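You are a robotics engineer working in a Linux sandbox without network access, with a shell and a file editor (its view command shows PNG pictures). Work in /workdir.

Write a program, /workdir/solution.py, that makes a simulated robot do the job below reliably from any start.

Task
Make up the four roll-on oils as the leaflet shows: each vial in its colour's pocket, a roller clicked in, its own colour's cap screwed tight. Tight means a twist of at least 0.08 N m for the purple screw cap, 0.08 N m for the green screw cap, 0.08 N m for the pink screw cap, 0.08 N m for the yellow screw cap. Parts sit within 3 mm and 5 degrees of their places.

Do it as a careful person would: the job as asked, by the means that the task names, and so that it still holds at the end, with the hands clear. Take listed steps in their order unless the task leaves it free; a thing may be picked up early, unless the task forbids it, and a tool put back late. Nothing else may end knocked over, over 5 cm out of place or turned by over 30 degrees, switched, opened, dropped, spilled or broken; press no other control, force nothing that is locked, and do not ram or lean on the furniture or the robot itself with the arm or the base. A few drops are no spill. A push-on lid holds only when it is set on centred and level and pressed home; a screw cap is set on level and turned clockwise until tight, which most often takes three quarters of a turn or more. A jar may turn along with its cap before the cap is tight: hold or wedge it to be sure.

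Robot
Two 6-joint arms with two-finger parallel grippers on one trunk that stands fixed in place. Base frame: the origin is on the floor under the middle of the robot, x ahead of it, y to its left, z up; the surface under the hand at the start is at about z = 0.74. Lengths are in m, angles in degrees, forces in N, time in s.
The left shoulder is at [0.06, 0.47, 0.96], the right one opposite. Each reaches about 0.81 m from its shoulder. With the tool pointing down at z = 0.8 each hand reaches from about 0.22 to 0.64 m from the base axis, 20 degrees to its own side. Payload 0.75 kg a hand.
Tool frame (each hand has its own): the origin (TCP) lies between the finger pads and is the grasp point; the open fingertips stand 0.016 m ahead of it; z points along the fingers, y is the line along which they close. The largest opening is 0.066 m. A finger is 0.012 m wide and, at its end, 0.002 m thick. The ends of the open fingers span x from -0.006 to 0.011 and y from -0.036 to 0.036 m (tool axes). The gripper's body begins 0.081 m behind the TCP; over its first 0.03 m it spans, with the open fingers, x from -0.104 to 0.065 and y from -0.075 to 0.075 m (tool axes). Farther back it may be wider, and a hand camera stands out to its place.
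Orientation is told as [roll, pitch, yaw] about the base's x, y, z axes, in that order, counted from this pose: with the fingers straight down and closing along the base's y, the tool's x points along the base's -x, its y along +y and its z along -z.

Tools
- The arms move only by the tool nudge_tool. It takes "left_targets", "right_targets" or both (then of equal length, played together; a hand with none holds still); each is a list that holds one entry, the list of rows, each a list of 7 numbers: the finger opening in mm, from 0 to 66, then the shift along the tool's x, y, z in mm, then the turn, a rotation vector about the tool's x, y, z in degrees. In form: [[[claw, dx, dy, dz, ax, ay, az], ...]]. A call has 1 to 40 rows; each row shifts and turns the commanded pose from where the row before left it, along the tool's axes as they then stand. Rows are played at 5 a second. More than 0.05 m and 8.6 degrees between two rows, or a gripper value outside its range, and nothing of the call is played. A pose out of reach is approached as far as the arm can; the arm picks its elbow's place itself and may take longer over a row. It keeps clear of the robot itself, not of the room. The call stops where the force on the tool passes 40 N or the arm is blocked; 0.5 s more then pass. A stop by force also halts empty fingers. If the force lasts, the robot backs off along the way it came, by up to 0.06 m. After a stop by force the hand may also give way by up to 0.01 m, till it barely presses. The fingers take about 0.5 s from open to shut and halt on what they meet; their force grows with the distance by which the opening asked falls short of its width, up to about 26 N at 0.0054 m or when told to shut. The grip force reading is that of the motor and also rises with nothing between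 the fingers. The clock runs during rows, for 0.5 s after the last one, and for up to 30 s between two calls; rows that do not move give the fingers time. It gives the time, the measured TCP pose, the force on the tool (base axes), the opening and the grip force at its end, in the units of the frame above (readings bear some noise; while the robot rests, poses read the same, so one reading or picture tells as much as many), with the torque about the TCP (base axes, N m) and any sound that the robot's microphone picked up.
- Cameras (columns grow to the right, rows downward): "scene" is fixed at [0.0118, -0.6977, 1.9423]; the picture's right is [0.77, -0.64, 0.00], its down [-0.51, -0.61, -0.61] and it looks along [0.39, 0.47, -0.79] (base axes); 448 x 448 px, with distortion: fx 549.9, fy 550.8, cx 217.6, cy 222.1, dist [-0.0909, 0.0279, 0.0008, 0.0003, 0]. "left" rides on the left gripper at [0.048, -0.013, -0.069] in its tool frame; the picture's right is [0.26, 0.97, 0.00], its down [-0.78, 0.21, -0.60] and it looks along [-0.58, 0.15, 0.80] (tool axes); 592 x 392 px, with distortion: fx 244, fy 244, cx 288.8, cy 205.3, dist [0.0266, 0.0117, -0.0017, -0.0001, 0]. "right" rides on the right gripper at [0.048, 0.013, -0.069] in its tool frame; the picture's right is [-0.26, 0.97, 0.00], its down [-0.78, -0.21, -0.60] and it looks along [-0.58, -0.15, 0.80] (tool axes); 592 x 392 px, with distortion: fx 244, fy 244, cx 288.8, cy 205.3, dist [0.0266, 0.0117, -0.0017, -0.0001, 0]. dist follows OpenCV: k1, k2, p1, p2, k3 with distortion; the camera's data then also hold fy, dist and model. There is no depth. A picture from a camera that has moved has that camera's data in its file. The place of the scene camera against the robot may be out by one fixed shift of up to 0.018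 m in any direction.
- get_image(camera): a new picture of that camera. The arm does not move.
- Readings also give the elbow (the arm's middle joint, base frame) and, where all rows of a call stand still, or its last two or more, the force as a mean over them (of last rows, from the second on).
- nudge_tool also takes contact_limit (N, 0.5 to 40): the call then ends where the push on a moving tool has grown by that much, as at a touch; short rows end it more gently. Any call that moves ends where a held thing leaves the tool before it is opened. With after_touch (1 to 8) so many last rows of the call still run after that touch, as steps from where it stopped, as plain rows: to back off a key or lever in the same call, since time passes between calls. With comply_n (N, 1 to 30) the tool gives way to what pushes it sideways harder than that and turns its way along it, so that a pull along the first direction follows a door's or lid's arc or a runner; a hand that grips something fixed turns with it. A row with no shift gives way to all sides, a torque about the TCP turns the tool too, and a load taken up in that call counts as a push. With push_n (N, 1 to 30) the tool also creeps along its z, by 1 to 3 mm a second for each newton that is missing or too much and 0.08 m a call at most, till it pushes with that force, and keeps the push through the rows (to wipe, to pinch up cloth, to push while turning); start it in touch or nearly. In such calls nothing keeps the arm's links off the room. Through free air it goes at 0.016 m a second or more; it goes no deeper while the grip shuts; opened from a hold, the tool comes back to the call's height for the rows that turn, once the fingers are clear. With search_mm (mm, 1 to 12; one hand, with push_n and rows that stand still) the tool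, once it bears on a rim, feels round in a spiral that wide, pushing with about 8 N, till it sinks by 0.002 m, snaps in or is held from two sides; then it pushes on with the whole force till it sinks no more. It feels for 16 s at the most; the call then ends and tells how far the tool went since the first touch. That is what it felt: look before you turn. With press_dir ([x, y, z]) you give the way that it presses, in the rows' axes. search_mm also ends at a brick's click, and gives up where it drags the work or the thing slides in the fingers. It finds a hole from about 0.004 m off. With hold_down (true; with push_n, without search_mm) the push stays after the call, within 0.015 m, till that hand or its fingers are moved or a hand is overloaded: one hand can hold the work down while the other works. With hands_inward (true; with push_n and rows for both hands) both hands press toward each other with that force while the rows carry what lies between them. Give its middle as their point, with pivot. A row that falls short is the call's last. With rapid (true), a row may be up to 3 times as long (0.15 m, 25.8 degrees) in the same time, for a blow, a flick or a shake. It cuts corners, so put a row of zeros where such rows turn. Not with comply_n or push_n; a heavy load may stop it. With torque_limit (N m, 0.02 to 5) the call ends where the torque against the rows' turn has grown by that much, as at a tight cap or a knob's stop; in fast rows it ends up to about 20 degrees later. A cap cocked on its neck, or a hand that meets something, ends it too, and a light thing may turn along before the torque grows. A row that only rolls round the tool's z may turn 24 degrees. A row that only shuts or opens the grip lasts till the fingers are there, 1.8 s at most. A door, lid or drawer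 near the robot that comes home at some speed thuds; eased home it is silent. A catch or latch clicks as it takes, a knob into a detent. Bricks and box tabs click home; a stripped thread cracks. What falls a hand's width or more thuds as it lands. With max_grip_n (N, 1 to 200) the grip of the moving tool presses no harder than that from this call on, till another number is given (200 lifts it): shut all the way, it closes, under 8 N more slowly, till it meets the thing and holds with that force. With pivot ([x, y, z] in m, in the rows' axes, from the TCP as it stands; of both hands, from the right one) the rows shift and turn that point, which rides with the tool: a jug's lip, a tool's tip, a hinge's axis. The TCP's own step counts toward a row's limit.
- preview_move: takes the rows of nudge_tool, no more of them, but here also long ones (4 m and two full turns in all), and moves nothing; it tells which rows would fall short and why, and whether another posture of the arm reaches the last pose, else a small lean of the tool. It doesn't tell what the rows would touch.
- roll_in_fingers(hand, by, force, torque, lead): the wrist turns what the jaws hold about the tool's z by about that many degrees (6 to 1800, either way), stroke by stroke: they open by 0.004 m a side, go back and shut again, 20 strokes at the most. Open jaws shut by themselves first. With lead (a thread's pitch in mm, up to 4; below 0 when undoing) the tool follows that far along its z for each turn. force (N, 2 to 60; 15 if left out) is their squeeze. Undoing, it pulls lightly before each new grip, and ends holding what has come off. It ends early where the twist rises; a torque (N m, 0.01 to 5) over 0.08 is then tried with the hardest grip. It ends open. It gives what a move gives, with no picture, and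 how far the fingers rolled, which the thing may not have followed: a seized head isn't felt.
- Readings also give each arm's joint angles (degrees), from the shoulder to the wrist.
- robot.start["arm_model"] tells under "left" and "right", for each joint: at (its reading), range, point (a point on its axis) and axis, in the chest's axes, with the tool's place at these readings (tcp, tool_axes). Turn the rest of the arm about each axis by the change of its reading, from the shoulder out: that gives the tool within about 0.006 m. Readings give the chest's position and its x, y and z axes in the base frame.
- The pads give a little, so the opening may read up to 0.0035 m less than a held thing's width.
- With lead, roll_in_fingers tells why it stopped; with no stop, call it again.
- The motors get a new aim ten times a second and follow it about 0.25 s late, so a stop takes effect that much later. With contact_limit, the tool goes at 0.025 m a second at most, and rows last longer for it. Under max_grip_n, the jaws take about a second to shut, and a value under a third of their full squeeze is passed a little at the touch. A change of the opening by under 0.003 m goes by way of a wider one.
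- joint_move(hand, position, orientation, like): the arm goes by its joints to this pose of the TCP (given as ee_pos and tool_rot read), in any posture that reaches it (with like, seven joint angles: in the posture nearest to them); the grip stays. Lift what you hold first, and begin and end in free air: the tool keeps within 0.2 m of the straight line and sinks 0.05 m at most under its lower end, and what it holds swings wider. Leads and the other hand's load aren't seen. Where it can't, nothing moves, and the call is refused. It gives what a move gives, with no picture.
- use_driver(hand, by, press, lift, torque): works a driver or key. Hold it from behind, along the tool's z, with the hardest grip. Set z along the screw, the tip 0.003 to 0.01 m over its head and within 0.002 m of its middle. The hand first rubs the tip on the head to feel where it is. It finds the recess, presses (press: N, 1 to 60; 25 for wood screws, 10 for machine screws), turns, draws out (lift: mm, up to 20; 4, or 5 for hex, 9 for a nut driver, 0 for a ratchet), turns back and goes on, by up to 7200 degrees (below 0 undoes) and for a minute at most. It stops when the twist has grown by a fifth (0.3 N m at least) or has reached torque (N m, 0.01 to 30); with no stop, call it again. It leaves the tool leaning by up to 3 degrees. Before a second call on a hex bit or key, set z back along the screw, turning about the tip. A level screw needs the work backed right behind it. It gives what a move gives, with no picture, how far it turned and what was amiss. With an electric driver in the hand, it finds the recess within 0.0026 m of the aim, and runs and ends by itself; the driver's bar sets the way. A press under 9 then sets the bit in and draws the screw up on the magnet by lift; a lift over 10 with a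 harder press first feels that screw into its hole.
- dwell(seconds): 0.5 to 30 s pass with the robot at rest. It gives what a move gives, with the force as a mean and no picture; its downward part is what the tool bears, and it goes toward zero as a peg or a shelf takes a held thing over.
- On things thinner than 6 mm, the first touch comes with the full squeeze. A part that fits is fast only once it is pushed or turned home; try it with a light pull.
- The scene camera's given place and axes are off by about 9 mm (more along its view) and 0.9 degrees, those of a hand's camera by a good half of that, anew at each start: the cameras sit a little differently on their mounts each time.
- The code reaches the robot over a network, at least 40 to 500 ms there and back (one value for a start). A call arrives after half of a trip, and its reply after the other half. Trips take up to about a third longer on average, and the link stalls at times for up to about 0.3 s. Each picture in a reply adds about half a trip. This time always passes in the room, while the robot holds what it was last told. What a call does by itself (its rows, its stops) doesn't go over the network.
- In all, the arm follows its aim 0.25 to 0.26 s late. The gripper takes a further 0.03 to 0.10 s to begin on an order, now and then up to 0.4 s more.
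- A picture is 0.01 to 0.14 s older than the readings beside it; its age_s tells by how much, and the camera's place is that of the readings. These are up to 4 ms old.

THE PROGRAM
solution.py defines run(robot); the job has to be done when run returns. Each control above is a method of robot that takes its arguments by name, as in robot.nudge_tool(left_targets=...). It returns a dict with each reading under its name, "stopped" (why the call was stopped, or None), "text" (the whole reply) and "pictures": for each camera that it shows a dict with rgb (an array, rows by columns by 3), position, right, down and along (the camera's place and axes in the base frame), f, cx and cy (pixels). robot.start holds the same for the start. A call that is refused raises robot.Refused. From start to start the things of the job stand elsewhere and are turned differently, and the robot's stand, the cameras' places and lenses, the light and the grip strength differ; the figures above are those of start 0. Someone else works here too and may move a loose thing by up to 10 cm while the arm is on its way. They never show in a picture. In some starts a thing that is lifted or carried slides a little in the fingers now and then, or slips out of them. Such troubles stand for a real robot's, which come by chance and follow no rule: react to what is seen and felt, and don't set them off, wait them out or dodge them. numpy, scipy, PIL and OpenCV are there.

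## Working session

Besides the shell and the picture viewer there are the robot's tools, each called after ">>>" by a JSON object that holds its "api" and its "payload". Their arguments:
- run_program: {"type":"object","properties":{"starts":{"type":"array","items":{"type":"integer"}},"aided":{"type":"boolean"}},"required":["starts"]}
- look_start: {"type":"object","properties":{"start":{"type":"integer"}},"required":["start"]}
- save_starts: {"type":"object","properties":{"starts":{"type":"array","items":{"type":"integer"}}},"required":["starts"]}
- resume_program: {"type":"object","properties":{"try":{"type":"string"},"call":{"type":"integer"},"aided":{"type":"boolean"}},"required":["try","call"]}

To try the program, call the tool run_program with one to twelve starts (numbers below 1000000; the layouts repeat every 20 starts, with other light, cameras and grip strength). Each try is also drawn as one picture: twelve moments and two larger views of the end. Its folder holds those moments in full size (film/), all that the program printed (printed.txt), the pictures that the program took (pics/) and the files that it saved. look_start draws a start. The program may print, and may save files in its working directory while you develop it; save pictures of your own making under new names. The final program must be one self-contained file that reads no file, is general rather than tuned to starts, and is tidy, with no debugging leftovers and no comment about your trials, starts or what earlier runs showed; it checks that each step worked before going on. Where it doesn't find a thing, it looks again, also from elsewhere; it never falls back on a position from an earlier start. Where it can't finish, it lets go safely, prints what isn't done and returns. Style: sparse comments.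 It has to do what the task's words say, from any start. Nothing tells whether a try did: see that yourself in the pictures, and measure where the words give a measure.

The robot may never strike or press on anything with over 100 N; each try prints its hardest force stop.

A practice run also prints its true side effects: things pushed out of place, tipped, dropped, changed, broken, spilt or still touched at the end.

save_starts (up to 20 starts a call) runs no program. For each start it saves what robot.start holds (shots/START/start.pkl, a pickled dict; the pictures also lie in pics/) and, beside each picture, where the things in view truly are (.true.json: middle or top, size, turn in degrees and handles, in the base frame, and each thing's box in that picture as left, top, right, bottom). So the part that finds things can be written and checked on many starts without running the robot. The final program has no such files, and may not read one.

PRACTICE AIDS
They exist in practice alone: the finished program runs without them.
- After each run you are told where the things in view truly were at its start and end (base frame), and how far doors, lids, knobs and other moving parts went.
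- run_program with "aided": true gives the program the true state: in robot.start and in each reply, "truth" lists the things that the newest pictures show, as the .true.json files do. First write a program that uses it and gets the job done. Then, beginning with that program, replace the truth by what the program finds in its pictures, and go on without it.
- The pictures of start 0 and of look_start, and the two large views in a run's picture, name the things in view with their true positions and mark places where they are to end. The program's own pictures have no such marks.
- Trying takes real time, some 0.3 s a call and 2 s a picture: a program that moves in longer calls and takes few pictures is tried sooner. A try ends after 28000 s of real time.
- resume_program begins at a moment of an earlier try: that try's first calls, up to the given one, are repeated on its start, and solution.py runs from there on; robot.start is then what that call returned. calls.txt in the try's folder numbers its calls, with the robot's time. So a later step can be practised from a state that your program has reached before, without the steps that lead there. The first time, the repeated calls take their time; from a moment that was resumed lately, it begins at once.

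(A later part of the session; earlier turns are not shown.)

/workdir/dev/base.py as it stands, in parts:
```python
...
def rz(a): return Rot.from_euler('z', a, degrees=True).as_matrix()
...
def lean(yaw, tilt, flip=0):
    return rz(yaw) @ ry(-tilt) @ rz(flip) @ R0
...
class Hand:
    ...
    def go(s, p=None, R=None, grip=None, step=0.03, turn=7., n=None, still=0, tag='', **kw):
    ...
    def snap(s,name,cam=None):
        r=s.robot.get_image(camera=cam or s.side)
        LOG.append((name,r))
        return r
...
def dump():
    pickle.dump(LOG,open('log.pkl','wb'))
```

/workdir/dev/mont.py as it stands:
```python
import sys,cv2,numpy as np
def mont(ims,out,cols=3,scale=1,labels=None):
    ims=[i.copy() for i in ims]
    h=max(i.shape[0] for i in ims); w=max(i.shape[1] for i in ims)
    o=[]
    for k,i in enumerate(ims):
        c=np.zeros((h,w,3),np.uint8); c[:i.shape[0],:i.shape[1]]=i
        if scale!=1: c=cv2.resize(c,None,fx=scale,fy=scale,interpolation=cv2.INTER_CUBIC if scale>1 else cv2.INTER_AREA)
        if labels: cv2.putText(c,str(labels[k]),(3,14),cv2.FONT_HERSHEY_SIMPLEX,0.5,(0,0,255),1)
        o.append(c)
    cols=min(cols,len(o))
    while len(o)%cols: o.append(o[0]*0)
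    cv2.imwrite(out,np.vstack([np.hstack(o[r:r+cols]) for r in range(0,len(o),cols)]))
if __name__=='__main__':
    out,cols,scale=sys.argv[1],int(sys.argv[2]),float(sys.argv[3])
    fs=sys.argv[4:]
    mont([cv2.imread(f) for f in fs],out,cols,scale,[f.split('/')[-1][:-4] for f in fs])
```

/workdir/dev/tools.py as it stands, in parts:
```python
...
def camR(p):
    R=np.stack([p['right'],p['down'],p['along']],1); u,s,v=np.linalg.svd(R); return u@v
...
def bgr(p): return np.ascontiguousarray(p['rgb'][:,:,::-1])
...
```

>>> {"api": "run_program", "payload": {"starts": [5], "aided": true}}

```text
start 5: the program ran to its end; ended at 43 s after 29 calls; force stops 0; side effects: none; picture: runs/004_start5/film.png
truly, at the start (base frame, m): slate filling block middle [0.544, -0.045, 0.754], turned -67.0 degrees; lavender oil vial middle [0.603, 0.214, 0.784], turned -92.0 degrees; mint oil vial middle [0.527, 0.308, 0.784], turned -92.0 degrees; rose oil vial middle [0.607, 0.304, 0.784], turned -92.0 degrees; lemon oil vial middle [0.523, 0.218, 0.784], turned -92.0 degrees; roller ball middle [0.615, -0.315, 0.764], turned -90.0 degrees; purple screw cap middle [0.535, -0.416, 0.763], turned -90.0 degrees; roller ball middle [0.615, -0.365, 0.764], turned -90.0 degrees; green screw cap middle [0.535, -0.312, 0.763], turned -90.0 degrees; roller ball middle [0.615, -0.415, 0.764], turned -90.0 degrees; pink screw cap middle [0.535, -0.468, 0.763], turned -90.0 degrees; roller ball middle [0.615, -0.465, 0.764], turned -90.0 degrees; yellow screw cap middle [0.535, -0.364, 0.763], turned -90.0 degrees; roller board middle [0.565, -0.39, 0.751], turned -90.0 degrees; oil bottle board middle [0.555, 0.261, 0.744], turned -92.0 degrees
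truly, at the end (base frame, m): slate filling block middle [0.561, -0.038, 0.754], turned -68.0 degrees; lavender oil vial middle [0.603, 0.214, 0.784], turned -92.0 degrees; mint oil vial middle [0.527, 0.308, 0.784], turned -92.0 degrees; rose oil vial middle [0.607, 0.304, 0.784], turned -92.0 degrees; lemon oil vial middle [0.523, 0.218, 0.784], turned -92.0 degrees; roller ball middle [0.615, -0.315, 0.764], turned -90.0 degrees; purple screw cap middle [0.535, -0.416, 0.763], turned -90.0 degrees; roller ball middle [0.615, -0.365, 0.764], turned -90.0 degrees; green screw cap middle [0.535, -0.312, 0.763], turned -90.0 degrees; roller ball middle [0.615, -0.415, 0.764], turned -90.0 degrees; pink screw cap middle [0.535, -0.468, 0.763], turned -90.0 degrees; roller ball middle [0.615, -0.465, 0.764], turned -90.0 degrees; yellow screw cap middle [0.535, -0.364, 0.763], turned -90.0 degrees; oil bottle board middle [0.555, 0.261, 0.744], turned -92.0 degrees; roller board middle [0.565, -0.39, 0.751], turned -90.0 degrees; roll-on set leaflet middle [0.819, -0.023, 0.873], turned -90.0 degrees
 68.7, -79.1] None []
 r t=27.9 cmd [ 0.46 -0.2   0.88] err mm [ -2.   -0.8 -12.9] deg [-1.   1.2  0.2] F [1.4, 0.9, -1.8] T [0.01, 0.04, 0.03] op 0.0658 0.1 q [34.1, 32.0, 0.0, 80.7, -0.2, 68.9, 11.0] None []
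 r t=29.5 cmd [ 0.4796 -0.0724  0.828 ] err mm [ 2.2 -2.6  4.1] deg [-0.2  0.2 -0.2] F [-1.8, -2.7, 1.0] T [-0.09, 0.02, -0.04] op 0.0001 22.3 q [47.2, 37.5, 0.0, 83.8, -22.0, 33.3, 40.1] None []
 r t=32.1 cmd [ 0.4796 -0.0724  0.768 ] err mm [3.8 0.5 6.9] deg [ 0.2 -0.4 -0. ] F [0.9, 0.4, 1.4] T [-0.06, 0.04, -0.06] op 0.0001 22.7 q [47.4, 44.3, 0.0, 84.0, -28.0, 26.4, 46.7] None []
 r t=33.4 cmd [ 0.4851 -0.07    0.768 ] err mm [0.1 0.1 3. ] deg [ 0.1 -0.2  0.2] F [-3.1, -2.4, 1.4] T [0.08, -0.06, 0.04] op 0.0001 22.1 q [47.3, 45.2, 0.0, 82.9, -27.2, 26.5, 45.7] None []
 r t=34.6 cmd [ 0.4906 -0.0677  0.768 ] err mm [-0.3  0.3  3. ] deg [ 0.1 -0.2  0.3] F [-3.9, -3.7, 1.2] T [0.07, -0.03, 0.01] op 0.0001 22.3 q [47.0, 46.1, 0.0, 81.1, -26.2, 27.3, 44.5] None []
 r t=35.7 cmd [ 0.4961 -0.0653  0.768 ] err mm [0.1 0.4 3.7] deg [ 0.  -0.1  0.2] F [-4.0, -3.3, 0.9] T [0.09, -0.06, 0.01] op 0.0001 22.4 q [46.7, 46.9, 0.0, 79.2, -25.0, 28.2, 43.0] None []
 r t=36.9 cmd [ 0.5017 -0.063   0.768 ] err mm [-1.3  0.2  1.7] deg [-0.1  0.1  0.3] F [-5.0, -4.7, 1.4] T [0.06, -0.02, 0.03] op 0.0001 22.4 q [46.5, 48.0, 0.0, 77.4, -24.0, 29.1, 41.7] None []
 r t=38.1 cmd [ 0.5072 -0.0606  0.768 ] err mm [-5.2  0.1 -2.6] deg [-0.5  0.7  0.3] F [-10.0, -7.2, 1.1] T [0.04, -0.01, 0.05] op 0.0001 22.2 q [46.5, 49.1, 0.0, 75.7, -22.9, 30.1, 40.5] None []
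 r t=39.3 cmd [ 0.5127 -0.0583  0.768 ] err mm [-6.8  1.6 -1.4] deg [-0.5  0.7  0.4] F [-9.3, -7.0, 1.2] T [0.04, 0.02, 0.07] op 0.0001 22.1 q [46.5, 49.9, 0.0, 73.8, -22.0, 31.0, 39.4] None []
 r t=40.5 cmd [ 0.5182 -0.0559  0.768 ] err mm [-7.5  1.7 -1.8] deg [-0.5  0.7  0.4] F [-10.1, -5.8, 0.4] T [0.02, 0.05, 0.0] op 0.0001 22.4 q [46.2, 50.9, 0.0, 71.9, -21.2, 31.8, 38.3] None []
 r t=41.6 cmd [ 0.5237 -0.0536  0.768 ] err mm [-7.2  2.2 -2. ] deg [-0.5  0.8  0.5] F [-11.1, -6.6, 2.1] T [0.03, 0.0, 0.04] op 0.0001 22.2 q [46.0, 52.0, 0.0, 69.6, -20.3, 32.9, 37.1] None []
[{'name': 'slate filling block', 'centre': [0.561, -0.038, 0.754], 'size': [0.224, 0.072, 0.028], 'yaw': -68.0, 'tilt': 0, 'foot_top_z': [0.74, 0.768]}]
 r t=42.9 cmd [ 0.4777 -0.0731  0.818 ] err mm [ -0.2  -4.9 -17.7] deg [-1.6  1.1 -0.2] F [2.7, 3.4, -2.2] T [-0.06, 0.05, -0.05] op 0.0001 22.1 q [47.4, 40.7, 0.0, 84.3, -23.9, 31.5, 42.2] None []
```

```bash
cd /workdir; cut -c1-220 runs/004_start5/printed.txt | head -10; python dev/mont.py my/a.png 3 1 $(ls runs/004_start5/pics/*right.png | tail -n +2) runs/004_start5/film/0{4,9}*
```

```text
 l t=2.6 cmd [0.4  0.3  0.98] err mm [ 1.1 -2.2 -5.7] deg [-0.1  1.   0.1] F [4.3, -0.8, 0.0] T [0.03, 0.09, 0.0] op 0.0662 0.1 q [26.5, 6.9, 0.0, 97.9, 0.5, 76.1, 26.5] None []
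 r t=5.8 cmd [ 0.46 -0.1   0.9 ] err mm [ 1.2 -1.7  2.5] deg [ 0.   0.  -0.5] F [-4.4, -4.6, -0.6] T [-0.02, 0.07, -0.03] op 0.0659 0.1 q [42.6, 42.7, 0.0, 54.6, 0.0, 82.8, 18.1] None []
 r t=7.5 cmd [ 0.47 -0.09  0.86] err mm [  0.2  -3.2 -15.5] deg [-1.4  1.2 -0.2] F [2.3, 1.6, -0.8] T [0.01, 0.02, -0.03] op 0.0659 0.1 q [43.9, 42.7, 0.0, 66.4, -4.2, 63.4, 22.6] None []
 r t=8.9 cmd [ 0.47 -0.09  0.88] err mm [ -1.   -4.8 -22.3] deg [-1.9  1.6 -0.4] F [0.3, -0.3, -1.9] T [0.08, -0.02, 0.01] op 0.0 22.7 q [43.9, 41.8, 0.0, 65.3, -4.3, 66.1, 22.6] None []
 r t=10.4 cmd [ 0.46 -0.2   0.88] err mm [ -0.2   1.3 -15.4] deg [-0.9  0.8 -0.1] F [4.1, 2.4, -1.2] T [0.01, -0.09, 0.05] op 0.0 22.7 q [34.3, 32.3, 0.0, 80.6, -0.3, 68.2, 11.4] None []
 r t=15.6 cmd [ 0.46 -0.2   0.88] err mm [ -1.5  -1.  -13.4] deg [-1.1  1.3 -0.4] F [3.3, 2.1, -0.4] T [-0.01, -0.01, 0.03] op 0.0 23.1 q [34.1, 32.1, 0.0, 80.6, -0.1, 68.9, -168.5] None []
 r t=18.2 cmd [ 0.56 -0.05  0.86] err mm [ 1.2 -2.1  1.1] deg [-0.4  0.2 -0.1] F [-3.3, -3.5, 0.6] T [-0.03, 0.07, -0.02] op 0.0658 0.1 q [42.2, 44.2, 0.0, 69.1, -16.7, 28.8, -155.9] None []
 r t=19.9 cmd [ 0.56 -0.05  0.82] err mm [4.  0.5 7.3] deg [ 0.2 -0.3  0. ] F [0.2, 0.1, 1.8] T [-0.04, 0.06, -0.04] op 0.0658 0.2 q [42.2, 47.9, 0.0, 69.3, -19.6, 24.3, -152.7] None []
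 r t=22.0 cmd [ 0.46 -0.2   0.88] err mm [  0.7   1.7 -13.7] deg [-0.6  0.7  0.1] F [4.7, 3.1, -1.2] T [0.02, -0.03, -0.03] op 0.0658 0.0 q [34.2, 32.3, 0.0, 80.5, -0.1, 68.1, -168.9] None []
 r t=25.0 cmd [ 0.46 -0.2   0.88] err mm [ -1.7  -0.7 -13.5] deg [-1.   1.2  0.3] F [1.4, 0.9, -0.7] T [0.0, 0.06, -0.02] op 0.0658 0.0 q [34.1, 32.1, 0.0, 80.7, -0.2, 68.7, -79.1] None []
```

View /workdir/my/a.png

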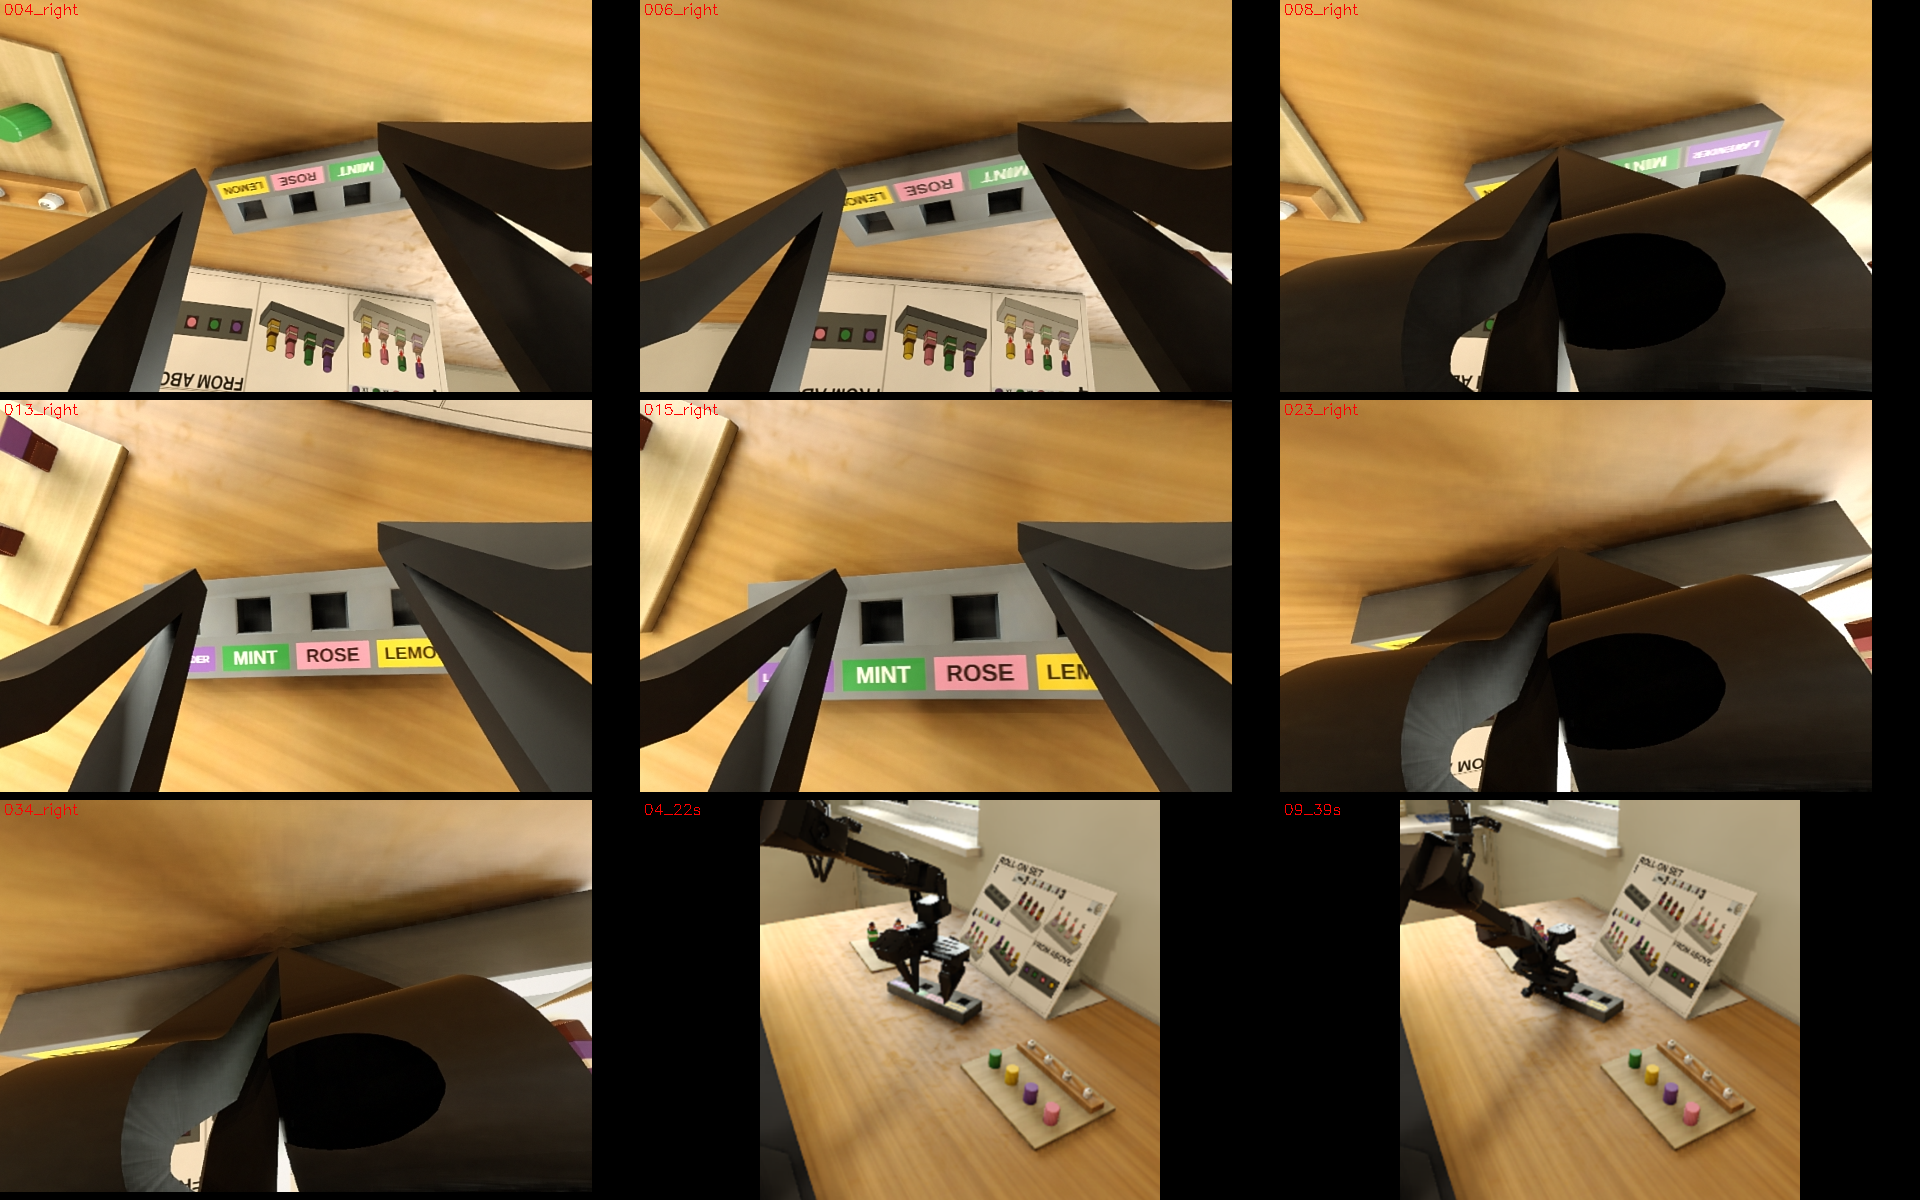

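```bash
cd /workdir; cat > dev/e3.py <<'EOF'
def blk(r):
    t=[t for t in r['truth'] if 'block' in t['name']][0]; print(t['centre'],t['yaw']); return np.array(t['centre'])+[0,0,.014], t['yaw']
def run(robot):
    t0=time.time()
    L,R=Hand(robot,'left'),Hand(robot,'right')
    L.go(p=[0.36,0.35,0.98],R=lean(0,0))
    c,y=blk(robot.start); u=rz(y)[:,0]; v=rz(y)[:,1]
    pk=c+u*.081+v*.007
    R.go(p=pk+[0,0,.08],R=lean(30,25),grip=0,still=2)
    R.go(p=pk+[0,0,.025],step=.01,still=2); R.snap('pk0')
    R.go(p=pk+[0,0,-.003],step=.005,still=2); R.snap('pk1')
    for i in range(5):
        R.go(p=pk+(np.array([.31,-.13,.768])-pk)*(i+1)/5+[0,0,-.003],step=.01,still=2,R=lean(30,25-4*i))
    R.snap('pk2')
    R.go(p=R.p+[0.005,0,0.08],step=.01)
    c,y=blk(R.snap('pk3'))
    rng=np.random.default_rng(0)
    yv=y+90
    print('real',time.time()-t0); t0=time.time()
    k=0
    for yaw,tilt,d,h in [(0,0,0.02,.10),(45,0,0.02,.10),(90,0,0.02,.10),(135,0,0.02,.10),(135,0,0.02,.05),(90,0,0.02,.05),(45,0,0.02,.05),(0,0,0.02,.05),(-45,0,0.02,.05),(-45,15,-0.02,.06),(0,20,-0.03,.06),(45,20,-0.03,.06),(90,20,-0.03,.06),(90,-15,0.05,.06),(45,-10,0.05,.08)]:
        R.go(p=c+rz(yaw)[:,0]*d+[0,0,h],R=lean(yaw,tilt),grip=66,still=2); R.snap('r%d'%k); k+=1
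    print('real',time.time()-t0); t0=time.time()
    R.go(p=c+[0,0,.09],R=lean(90,0),still=2); 
    R.go(p=c+[0,0,.06],step=.01,still=2); 
    for d in [(0,0,0),(4,0,0),(4,0,0),(-4,0,0),(-4,0,0),(0,4,0),(0,4,0),(0,-4,0),(0,-4,0),(0,0,8),(0,0,8),(0,0,8),(0,0,-8),(0,0,-8),(0,0,-8)]:
        R.go(p=R.p+np.array(d)/1000,still=1); R.snap('r%d'%k); k+=1
    R.go(p=[.40,-.30,.9],R=lean(0,0))
    R.go(p=[.40,-.25,.82],R=lean(0,0),still=3)
    for g in (66,50,36,24,14,6,0):
        R.go(grip=g,still=4); R.snap('g%d'%g)
    print('real',time.time()-t0); t0=time.time()
    dump()
EOF
cat dev/base.py dev/e3.py > solution.py
```

```text
(no output)
```

>>> {"api": "run_program", "payload": {"starts": [8], "aided": true}}

```text
start 8: the program ran to its end; ended at 139 s after 92 calls; force stops 0; side effects: none; picture: runs/005_start8/film.png
truly, at the start (base frame, m): slate filling block middle [0.572, -0.056, 0.754], turned -82.0 degrees; lavender oil vial middle [0.615, 0.205, 0.784], turned -90.0 degrees; mint oil vial middle [0.535, 0.295, 0.784], turned -90.0 degrees; rose oil vial middle [0.615, 0.295, 0.784], turned -90.0 degrees; lemon oil vial middle [0.535, 0.205, 0.784], turned -90.0 degrees; roller ball middle [0.592, -0.317, 0.764], turned -83.0 degrees; purple screw cap middle [0.524, -0.426, 0.763], turned -83.0 degrees; roller ball middle [0.598, -0.367, 0.764], turned -83.0 degrees; green screw cap middle [0.512, -0.323, 0.763], turned -83.0 degrees; roller ball middle [0.604, -0.416, 0.764], turned -83.0 degrees; pink screw cap middle [0.53, -0.478, 0.763], turned -83.0 degrees; roller ball middle [0.609, -0.466, 0.764], turned -83.0 degrees; yellow screw cap middle [0.518, -0.375, 0.763], turned -83.0 degrees; roller board middle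 [0.551, -0.397, 0.751], turned -83.0 degrees; oil bottle board middle [0.565, 0.25, 0.744], turned -90.0 degrees
truly, at the end (base frame, m): slate filling block middle [0.387, -0.089, 0.754], turned -149.0 degrees; lavender oil vial middle [0.615, 0.205, 0.784], turned -90.0 degrees; mint oil vial middle [0.535, 0.295, 0.784], turned -90.0 degrees; rose oil vial middle [0.615, 0.295, 0.784], turned -90.0 degrees; lemon oil vial middle [0.535, 0.205, 0.784], turned -90.0 degrees; roller ball middle [0.592, -0.317, 0.764], turned -83.0 degrees; purple screw cap middle [0.524, -0.426, 0.763], turned -83.0 degrees; roller ball middle [0.598, -0.367, 0.764], turned -83.0 degrees; green screw cap middle [0.512, -0.323, 0.763], turned -83.0 degrees; roller ball middle [0.604, -0.416, 0.764], turned -83.0 degrees; pink screw cap middle [0.53, -0.478, 0.763], turned -83.0 degrees; roller ball middle [0.609, -0.466, 0.764], turned -83.0 degrees; yellow screw cap middle [0.518, -0.375, 0.763], turned -83.0 degrees; roller board middle [0.551, -0.397, 0.751], turned -83.0 degrees; oil bottle board middle [0.565, 0.25, 0.744], turned -90.0 degrees; roll-on set leaflet middle [0.816, -0.083, 0.873], turned -89.0 degrees
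8.9, 0.0, 77.1, -0.3, 66.5, -40.5] None []
 r t=107.4 cmd [ 0.387 -0.089  0.852] err mm [ -3.1  -6.  -19.1] deg [-2.   1.4 -0.1] F [-0.6, 0.8, -2.7] T [0.05, -0.06, -0.04] op 0.0659 0.1 q [49.3, 38.2, 0.0, 76.7, -0.3, 67.6, -40.5] None []
 r t=109.4 cmd [ 0.387 -0.089  0.844] err mm [ -1.5  -4.2 -10.1] deg [-1.5  1.  -0.1] F [0.3, 0.8, -0.3] T [-0.07, 0.06, 0.02] op 0.0659 0.1 q [49.3, 38.1, 0.0, 76.7, -0.3, 67.1, -40.5] None []
 r t=111.5 cmd [ 0.387 -0.089  0.836] err mm [ 0.9 -1.5 -2.9] deg [-0.7  0.3 -0.1] F [2.0, 2.0, 0.0] T [-0.08, 0.06, 0.04] op 0.0659 0.1 q [49.3, 38.1, 0.0, 76.9, -0.3, 65.8, -40.5] None []
 r t=113.5 cmd [ 0.387 -0.089  0.828] err mm [2.1 0.  3.9] deg [-0.2 -0.2 -0.1] F [-0.1, 0.8, 0.0] T [-0.08, 0.05, 0.0] op 0.0659 0.0 q [49.3, 38.1, 0.0, 77.1, -0.3, 64.9, -40.5] None []
 r t=117.8 cmd [ 0.4 -0.3  0.9] err mm [ 1.2  1.9 -7.6] deg [-0.1  1.   0.8] F [3.4, 1.4, -0.9] T [0.02, -0.08, 0.03] op 0.0659 0.0 q [26.6, 12.7, 0.0, 106.7, 0.4, 61.5, 25.6] None []
 r t=120.1 cmd [ 0.4  -0.25  0.82] err mm [-2.2 -2.   1.8] deg [-0.2  0.2  0.2] F [-1.6, -0.8, 0.4] T [-0.07, 0.08, 0.01] op 0.0659 0.0 q [32.9, 23.0, 0.0, 106.7, 0.0, 50.6, 32.7] None []
 r t=122.0 cmd [ 0.4  -0.25  0.82] err mm [-1.7 -1.6  1.9] deg [-0.1  0.1  0.2] F [-2.1, -0.9, 1.8] T [-0.02, 0.1, -0.01] op 0.0659 0.0 q [32.9, 23.0, 0.0, 106.6, -0.1, 50.6, 32.7] None []
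 r t=124.8 cmd [ 0.4  -0.25  0.82] err mm [-1.3 -0.8  2.1] deg [0.  0.  0.2] F [-2.4, -1.5, 0.4] T [-0.03, 0.06, -0.03] op 0.0496 0.0 q [32.9, 23.0, 0.0, 106.5, 0.1, 50.5, 32.6] None []
 r t=127.6 cmd [ 0.4  -0.25  0.82] err mm [-0.4 -0.6  2.2] deg [0.  0.  0.2] F [-2.8, -1.5, -0.6] T [0.12, -0.08, 0.01] op 0.0358 0.1 q [32.9, 23.1, 0.0, 106.3, 0.0, 50.5, 32.6] None []
 r t=130.4 cmd [ 0.4  -0.25  0.82] err mm [-0.1 -0.4  2.2] deg [ 0.  -0.1  0.2] F [-1.6, 0.0, 0.8] T [0.04, 0.0, -0.02] op 0.0237 0.1 q [32.9, 23.2, 0.0, 106.2, 0.0, 50.6, 32.6] None []
 r t=133.0 cmd [ 0.4  -0.25  0.82] err mm [0.5 0.4 1.8] deg [ 0.2 -0.3  0.3] F [0.0, 0.1, 0.4] T [-0.05, 0.03, 0.0] op 0.0138 0.0 q [32.9, 23.2, 0.0, 106.3, 0.1, 50.3, 32.6] None []
 r t=135.6 cmd [ 0.4  -0.25  0.82] err mm [0.4 0.1 1.5] deg [ 0.1 -0.3  0.3] F [-1.3, 0.6, 0.6] T [0.01, 0.01, 0.0] op 0.0052 0.0 q [32.9, 23.2, 0.0, 106.3, 0.0, 50.2, 32.6] None []
 r t=138.4 cmd [ 0.4  -0.25  0.82] err mm [0.6 0.1 1.4] deg [ 0.1 -0.3 -0.2] F [-1.3, -1.1, 0.0] T [-0.04, 0.01, 0.0] op 0.0 23.1 q [32.9, 23.3, 0.0, 106.3, -0.1, 50.2, 33.0] None []
real 51.201882123947144
```

```bash
cd /workdir; grep real runs/005_start8/printed.txt; cut -c1-200 runs/005_start8/printed.txt | head -12; python - <<'EOF'
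import sys; sys.path.insert(0,'dev')
from tools import *
L=dict(pickle.load(open('runs/005_start8/log.pkl','rb')))
g=lambda n:list(L[n]['pictures'].values())[0]
ns=['pk0','pk1','r0','r1','r2','r3','r5','r7','r10','r12','r13','r15']
mont([bgr(g(n)) for n in ns],'my/a.png',4,0.8,ns)
EOF
```

```text
real 21.13867497444153
real 37.82095694541931
real 51.201882123947144
 l t=3.0 cmd [0.36 0.35 0.98] err mm [ 0.3 -2.1 -4.9] deg [-0.4  0.8  0.1] F [3.3, -1.1, 0.3] T [0.03, 0.06, -0.03] op 0.0662 0.1 q [21.7, -3.8, 0.0, 110.9, 0.7, 73.5, 21.6] None []
[0.572, -0.056, 0.754] -82.0
 r t=6.7 cmd [ 0.5902 -0.1352  0.848 ] err mm [-3.3 -0.3  1.2] deg [-0.1  0.5  0.2] F [-4.7, -2.7, 0.8] T [-0.1, 0.05, 0.01] op 0.0001 25.6 q [32.7, 45.9, 0.0, 62.6, -1.2, 47.0, 3.1] None []
 r t=9.2 cmd [ 0.5902 -0.1352  0.793 ] err mm [1.4 3.1 6.7] deg [ 0.4 -0.2  0.3] F [1.1, 0.4, 1.6] T [-0.07, 0.07, 0.0] op 0.0001 25.8 q [32.7, 50.9, 0.0, 63.3, -1.2, 40.4, 3.1] None []
 r t=12.4 cmd [ 0.5902 -0.1352  0.765 ] err mm [1.4 3.5 6.6] deg [ 0.5 -0.4  0.3] F [0.6, 0.8, 3.8] T [-0.05, 0.1, 0.02] op 0.0001 25.1 q [32.7, 53.8, 0.0, 63.5, -1.3, 37.2, 3.2] None []
 r t=15.6 cmd [ 0.5342 -0.1342  0.765 ] err mm [11.7 -2.   6.6] deg [ 1.  -1.3 -0.6] F [12.1, 5.6, 4.8] T [-0.02, 0.15, -0.09] op 0.0001 25.5 q [35.3, 46.0, 0.0, 79.8, -5.2, 27.9, 10.0] None []
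 r t=18.2 cmd [ 0.4781 -0.1331  0.765 ] err mm [12.2 -1.   6.4] deg [ 1.1 -1.3 -0.7] F [10.7, 4.4, 5.1] T [0.05, -0.08, -0.08] op 0.0001 25.9 q [39.3, 40.6, 0.0, 89.5, -7.8, 27.8, 16.2] None []
 r t=20.7 cmd [ 0.4221 -0.1321  0.765 ] err mm [16.  -0.8  7.2] deg [ 1.2 -1.8 -0.9] F [12.4, 3.1, 5.4] T [0.05, -0.01, -0.06] op 0.0001 25.6 q [43.5, 36.1, 0.0, 97.4, -9.7, 28.2, 22.2] None []
 r t=23.2 cmd [ 0.366 -0.131  0.765] err mm [15.8  0.5  7.3] deg [ 1.1 -1.9 -0.3] F [12.1, 6.1, 3.2] T [0.01, 0.02, 0.02] op 0.0001 25.6 q [48.6, 32.2, 0.0, 104.0, -9.8, 29.7, 26.8] None []
 r t=25.8 cmd [ 0.31  -0.13   0.765] err mm [14.7  3.3  7.1] deg [ 1.3 -1.8  0. ] F [8.3, 6.3, 3.2] T [-0.3, 0.5, 0.07] op 0.0001 25.5 q [54.4, 29.3, 0.0, 109.1, -8.5, 31.6, 31.2] None []
 r t=29.3 cmd [ 0.315 -0.13   0.845] err mm [ -2.8  -5.9 -13.5] deg [-1.7  0.8  0. ] F [0.0, -0.4, -2.5] T [0.07, -0.06, 0.01] op 0.0001 26.1 q [54.9, 21.1, 0.0, 108.0, -5.8, 44.8, 28.6] None []
[0.387, -0.089, 0.754] -149.0
```

View /workdir/my/a.png

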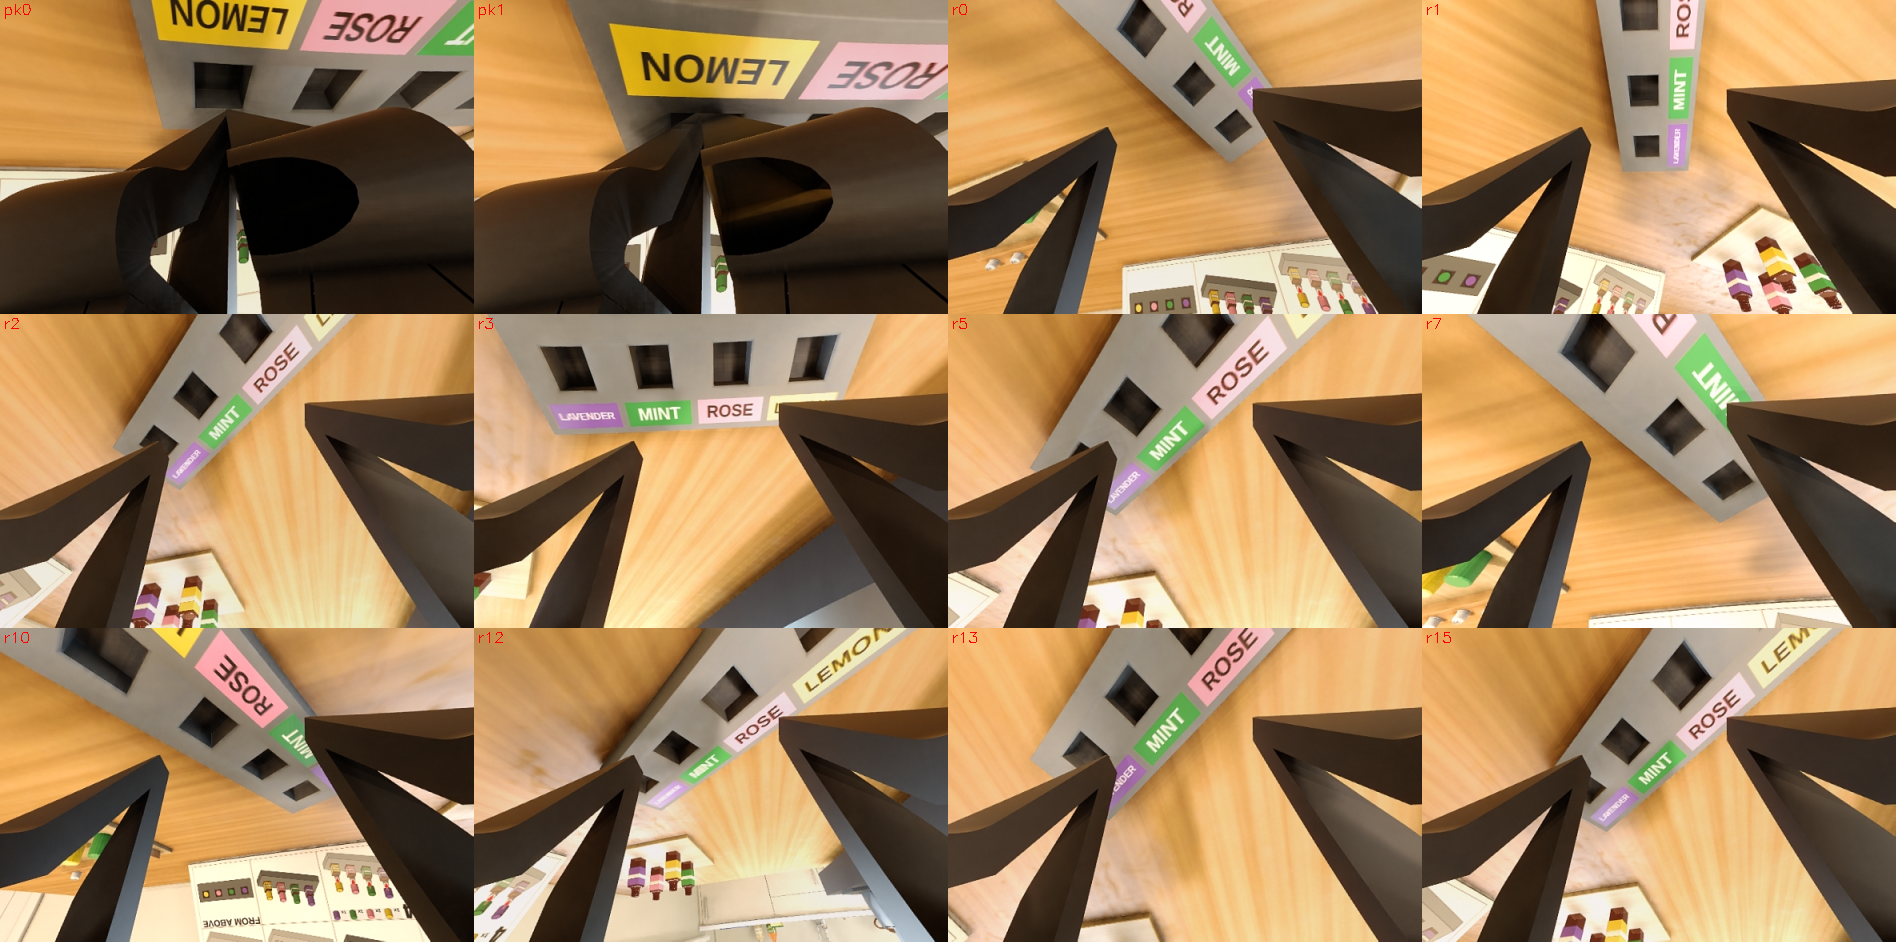

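```bash
cd /workdir; cat > dev/fit0.py <<'EOF'
from tools import *
from scipy.ndimage import map_coordinates
from scipy.optimize import least_squares
def P(p,Xc):
    x=Xc[:,:2]/Xc[:,2:]; k1,k2,p1,p2,k3=p['dist']; r2=(x**2).sum(1); a,b=x.T
    g=1+k1*r2+k2*r2**2+k3*r2**3
    return np.stack([p['f']*(a*g+2*p1*a*b+p2*(r2+2*a*a))+p['cx'],p['fy']*(b*g+p1*(r2+2*b*b)+2*p2*a*b)+p['cy']],1)
def rect(u0,u1,v0,v1,n,m,z=0):
    X=[];T=[]
    for s in (np.arange(n)+.5)/n*.84+.08:
        for v,sg in((v0,1),(v1,-1)): X.append([u0+s*(u1-u0),v,z]);T.append([sg,0,0])
    for s in (np.arange(m)+.5)/m*.84+.08:
        for u,sg in((u0,-1),(u1,1)): X.append([u,v0+s*(v1-v0),z]);T.append([0,sg,0])
    return np.array(X),np.array(T,float)
def block(g):
    pitch,lw,v0,v1,ps,pv,L,W=g
    X=[];T=[];kind=[]
    for i in range(4):
        u=(1.5-i)*pitch
        for k,(x,t) in enumerate((rect(u-lw/2,u+lw/2,v0,v1,10,5),rect(u-ps/2,u+ps/2,pv-ps/2,pv+ps/2,6,6))):
            X.append(x);T.append(t);kind+=[k]*len(x)
    x,t=rect(-L/2,L/2,-W/2,W/2,30,10);X.append(x);T.append(t);kind+=[2]*len(x)
    return np.vstack(X),np.vstack(T),np.array(kind)
def search(p,im,Xc,Tc,r):
    u=P(p,Xc); d=P(p,Xc+Tc*1e-4)-u; d/=np.linalg.norm(d,axis=1)[:,None]; n=np.stack([-d[:,1],d[:,0]],1)
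    s=np.arange(-r-1,r+1.01,.5)
    pr=0
    for o in(-1,0,1):
        q=u[:,None]+s[None,:,None]*n[:,None]+o*d[:,None]
        pr=pr+cv2.remap(im,q[...,0].astype('f4'),q[...,1].astype('f4'),cv2.INTER_LINEAR)/3
    g=np.linalg.norm(pr[:,2:]-pr[:,:-2],axis=2); s=s[1:-1]
    w=g*np.exp(-.5*(s/r)**2); j=np.clip(w.argmax(1),1,len(s)-2); i=np.arange(len(j))
    a,b,c=g[i,j-1],g[i,j],g[i,j+1]; off=np.clip(.5*(a-c)/np.minimum(a-2*b+c,-1e-6),-1,1)*.5
    ok=(b>5)&(u[:,0]>3)&(u[:,0]<588)&(u[:,1]>3)&(u[:,1]<388)&(Xc[:,2]>.02)
    return u+(s[j]+off)[:,None]*n,n,ok
def fitpose(p,im,X,T,R,t,radii=(16,12,8,5,3,2,2),mask=None):
    # R,t: model->camera
    for r in radii:
        m,n,ok=search(p,im,X@R.T+t,T@R.T,r)
        if mask is not None:
            ok&=~mask[np.clip(m[:,1],0,391).astype(int),np.clip(m[:,0],0,591).astype(int)]
        f=lambda x:((P(p,X[ok]@(Rot.from_rotvec(x[:3]).as_matrix()@R).T+t+x[3:])-m[ok])*n[ok]).sum(1)
        s=least_squares(lambda x:np.r_[f(x),x[:3]*5,x[3:]*30],np.zeros(6),loss='cauchy',f_scale=max(.3,r/6),x_scale=[.01]*3+[.001]*3)
        R=Rot.from_rotvec(s.x[:3]).as_matrix()@R;t=t+s.x[3:]
    return R,t,m,n,ok,f(s.x)
EOF
cat > dev/a1.py <<'EOF'
from fit0 import *
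L=dict(pickle.load(open('runs/005_start8/log.pkl','rb')))
g=lambda n:list(L[n]['pictures'].values())[0]
G=np.array([.054,.0493,-.0311,-.0132,.0264,.0072,.224,.072])
Rb=Rot.from_euler('z',-149,degrees=True).as_matrix(); c=np.array([.387,-.089,.768])
dark=np.max([g('r%d'%k)['rgb'].max(2) for k in range(30)],0)<110
mask=cv2.dilate(dark.astype('u1'),np.ones((7,7)))>0
ims=[];D=[]
X,T,kind=block(G)
for k in range(30):
    p=g('r%d'%k); im=cv2.GaussianBlur(p['rgb'].astype('f4'),(0,0),.7); Rc=camR(p)
    best=None
    for dx in(-.008,0,.008):
      for dy in(-.008,0,.008):
        R,t,m,n,ok,res=fitpose(p,im,X,T,Rc.T@Rb,Rc.T@(c+[dx,dy,0]-p['position']),radii=(8,6,4,3,2),mask=mask)
        sc=(abs(res)<.7).sum()
        if best is None or sc>best[0]: best=(sc,R,t,m,n,ok,res)
    sc,R,t,m,n,ok,res=best
    D.append([p,im,R,t])
    o=bgr(p)
    for q in P(p,X@R.T+t): cv2.circle(o,tuple(np.round(q).astype(int)),1,(0,0,255),-1)
    ims.append(o)
pickle.dump(D,open('my/D.pkl','wb'))
mont(ims[:16],'my/a.png',4,.7)
for it in range(3):
    X,T,kind=block(G); M=[]
    for d in D[:16]:
        p,im,R,t=d; R,t,m,n,ok,res=fitpose(p,im,X,T,R,t,(3,2),mask); d[2:]=R,t; M.append((m,n,ok))
    def f(x):
        X,_,_=block(np.r_[x[:6],.224,x[6]]); o=[]
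        for k,(d,(m,n,ok)) in enumerate(zip(D,M)):
            y=x[7+6*k:13+6*k]
            o.append(((P(d[0],X[ok]@(Rot.from_rotvec(y[:3]).as_matrix()@d[2]).T+d[3]+y[3:])-m[ok])*n[ok]).sum(1))
        return np.concatenate(o)
    s=least_squares(f,np.r_[G[:6],G[7],np.zeros(96)],loss='cauchy',f_scale=.4,x_scale=.001,max_nfev=15)
    G=np.r_[s.x[:6],.224,s.x[6]]; print(G*1000,np.median(abs(s.fun)))
EOF
PYTHONPATH=dev python dev/a1.py
```

```text
Traceback (most recent call last):
  File "/workdir/dev/a1.py", line 1, in <module>
    from fit0 import *
  File "/workdir/dev/fit0.py", line 1, in <module>
    from tools import *
  File "/workdir/dev/tools.py", line 1, in <module>
    import numpy as np, cv2, pickle, json, sys
ModuleNotFoundError: No module named 'cv2'
```

View /workdir/my/a.png

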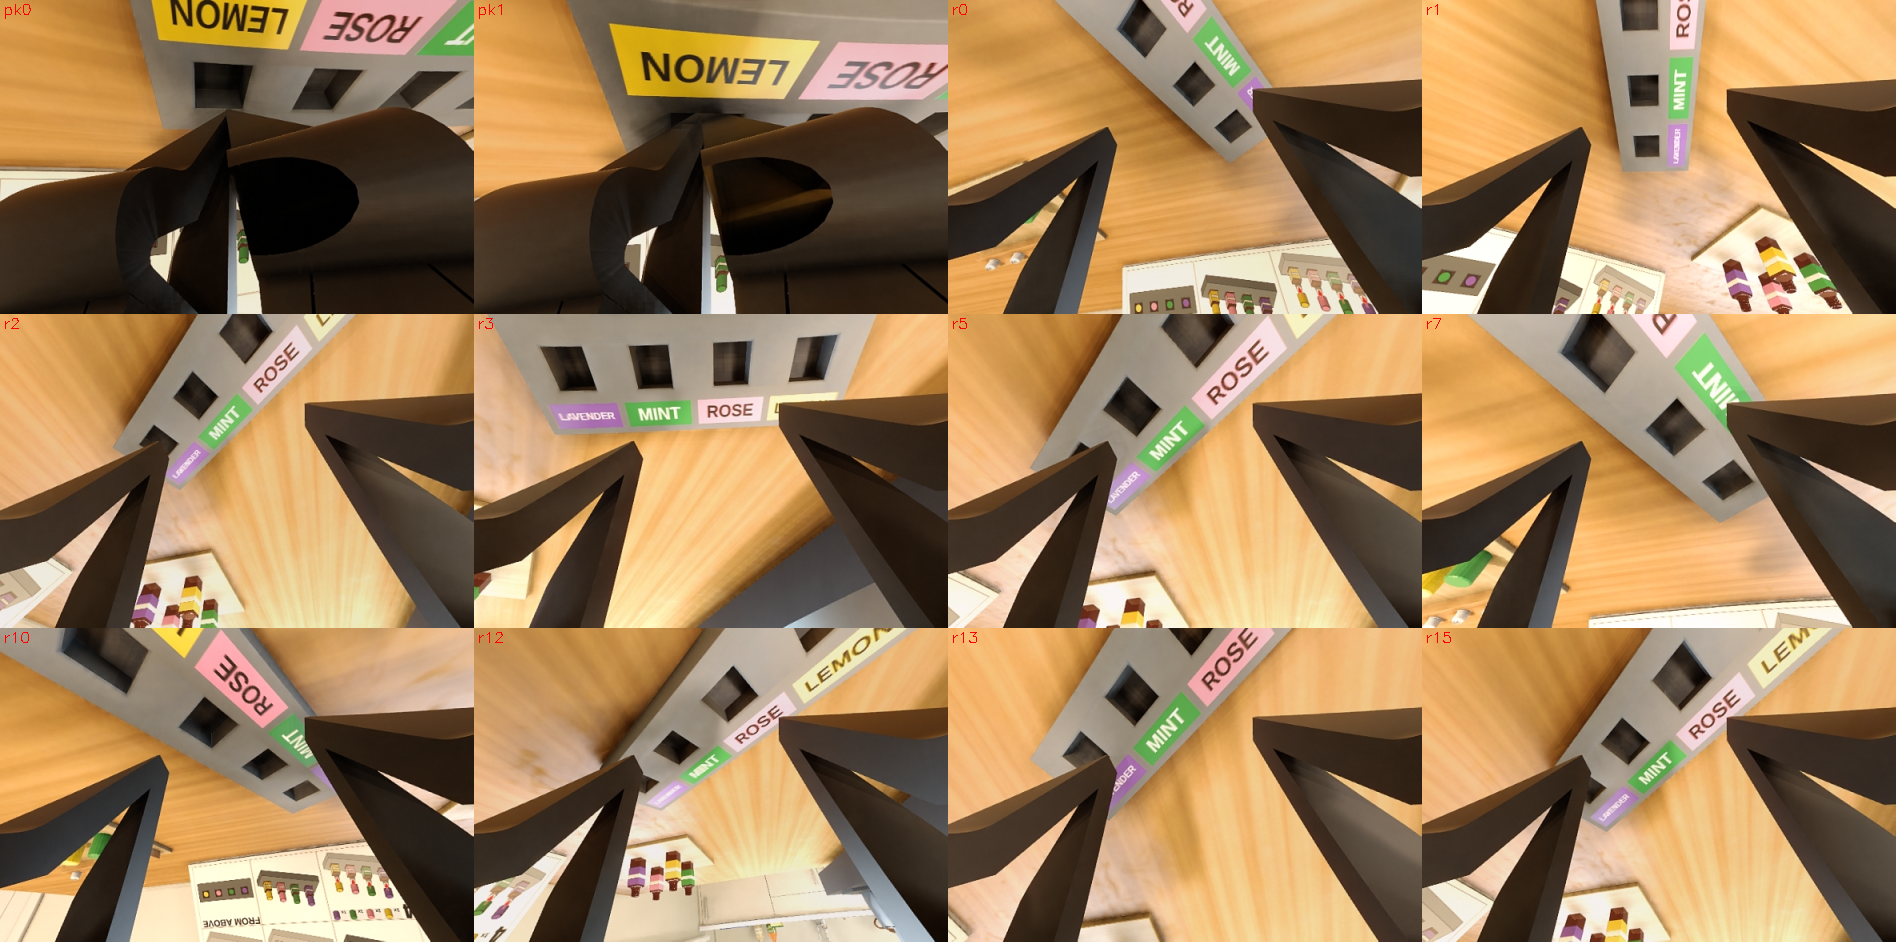

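```bash
cd /workdir; python dev/a1.py; python - <<'EOF'
import sys; sys.path.insert(0,'dev')
from fit0 import *
D=pickle.load(open('my/D.pkl','rb'))
o=[]
for k in (3,1,7):
    p,im,R,t=D[k]
    v,u=np.mgrid[.045:-.045:-.0002,-.12:.12:.0002]
    q=P(p,np.stack([u.ravel(),v.ravel(),0*u.ravel()],1)@R.T+t).reshape(*u.shape,2).astype('f4')
    o.append(cv2.remap(bgr(p),q[...,0],q[...,1],cv2.INTER_CUBIC))
cv2.imwrite('my/b.png',np.vstack(o[:2]))
EOF
```

```text
[ 53.7188  48.5546 -31.2213 -13.3072  24.9947   7.4903 224.      71.7935] 0.20666219112346793
[ 53.6698  48.5162 -31.2001 -13.2924  24.7916   7.5983 224.      71.7496] 0.19659318008737145
[ 53.6737  48.5219 -31.2067 -13.3005  24.7958   7.5944 224.      71.7545] 0.19546134667399523
```

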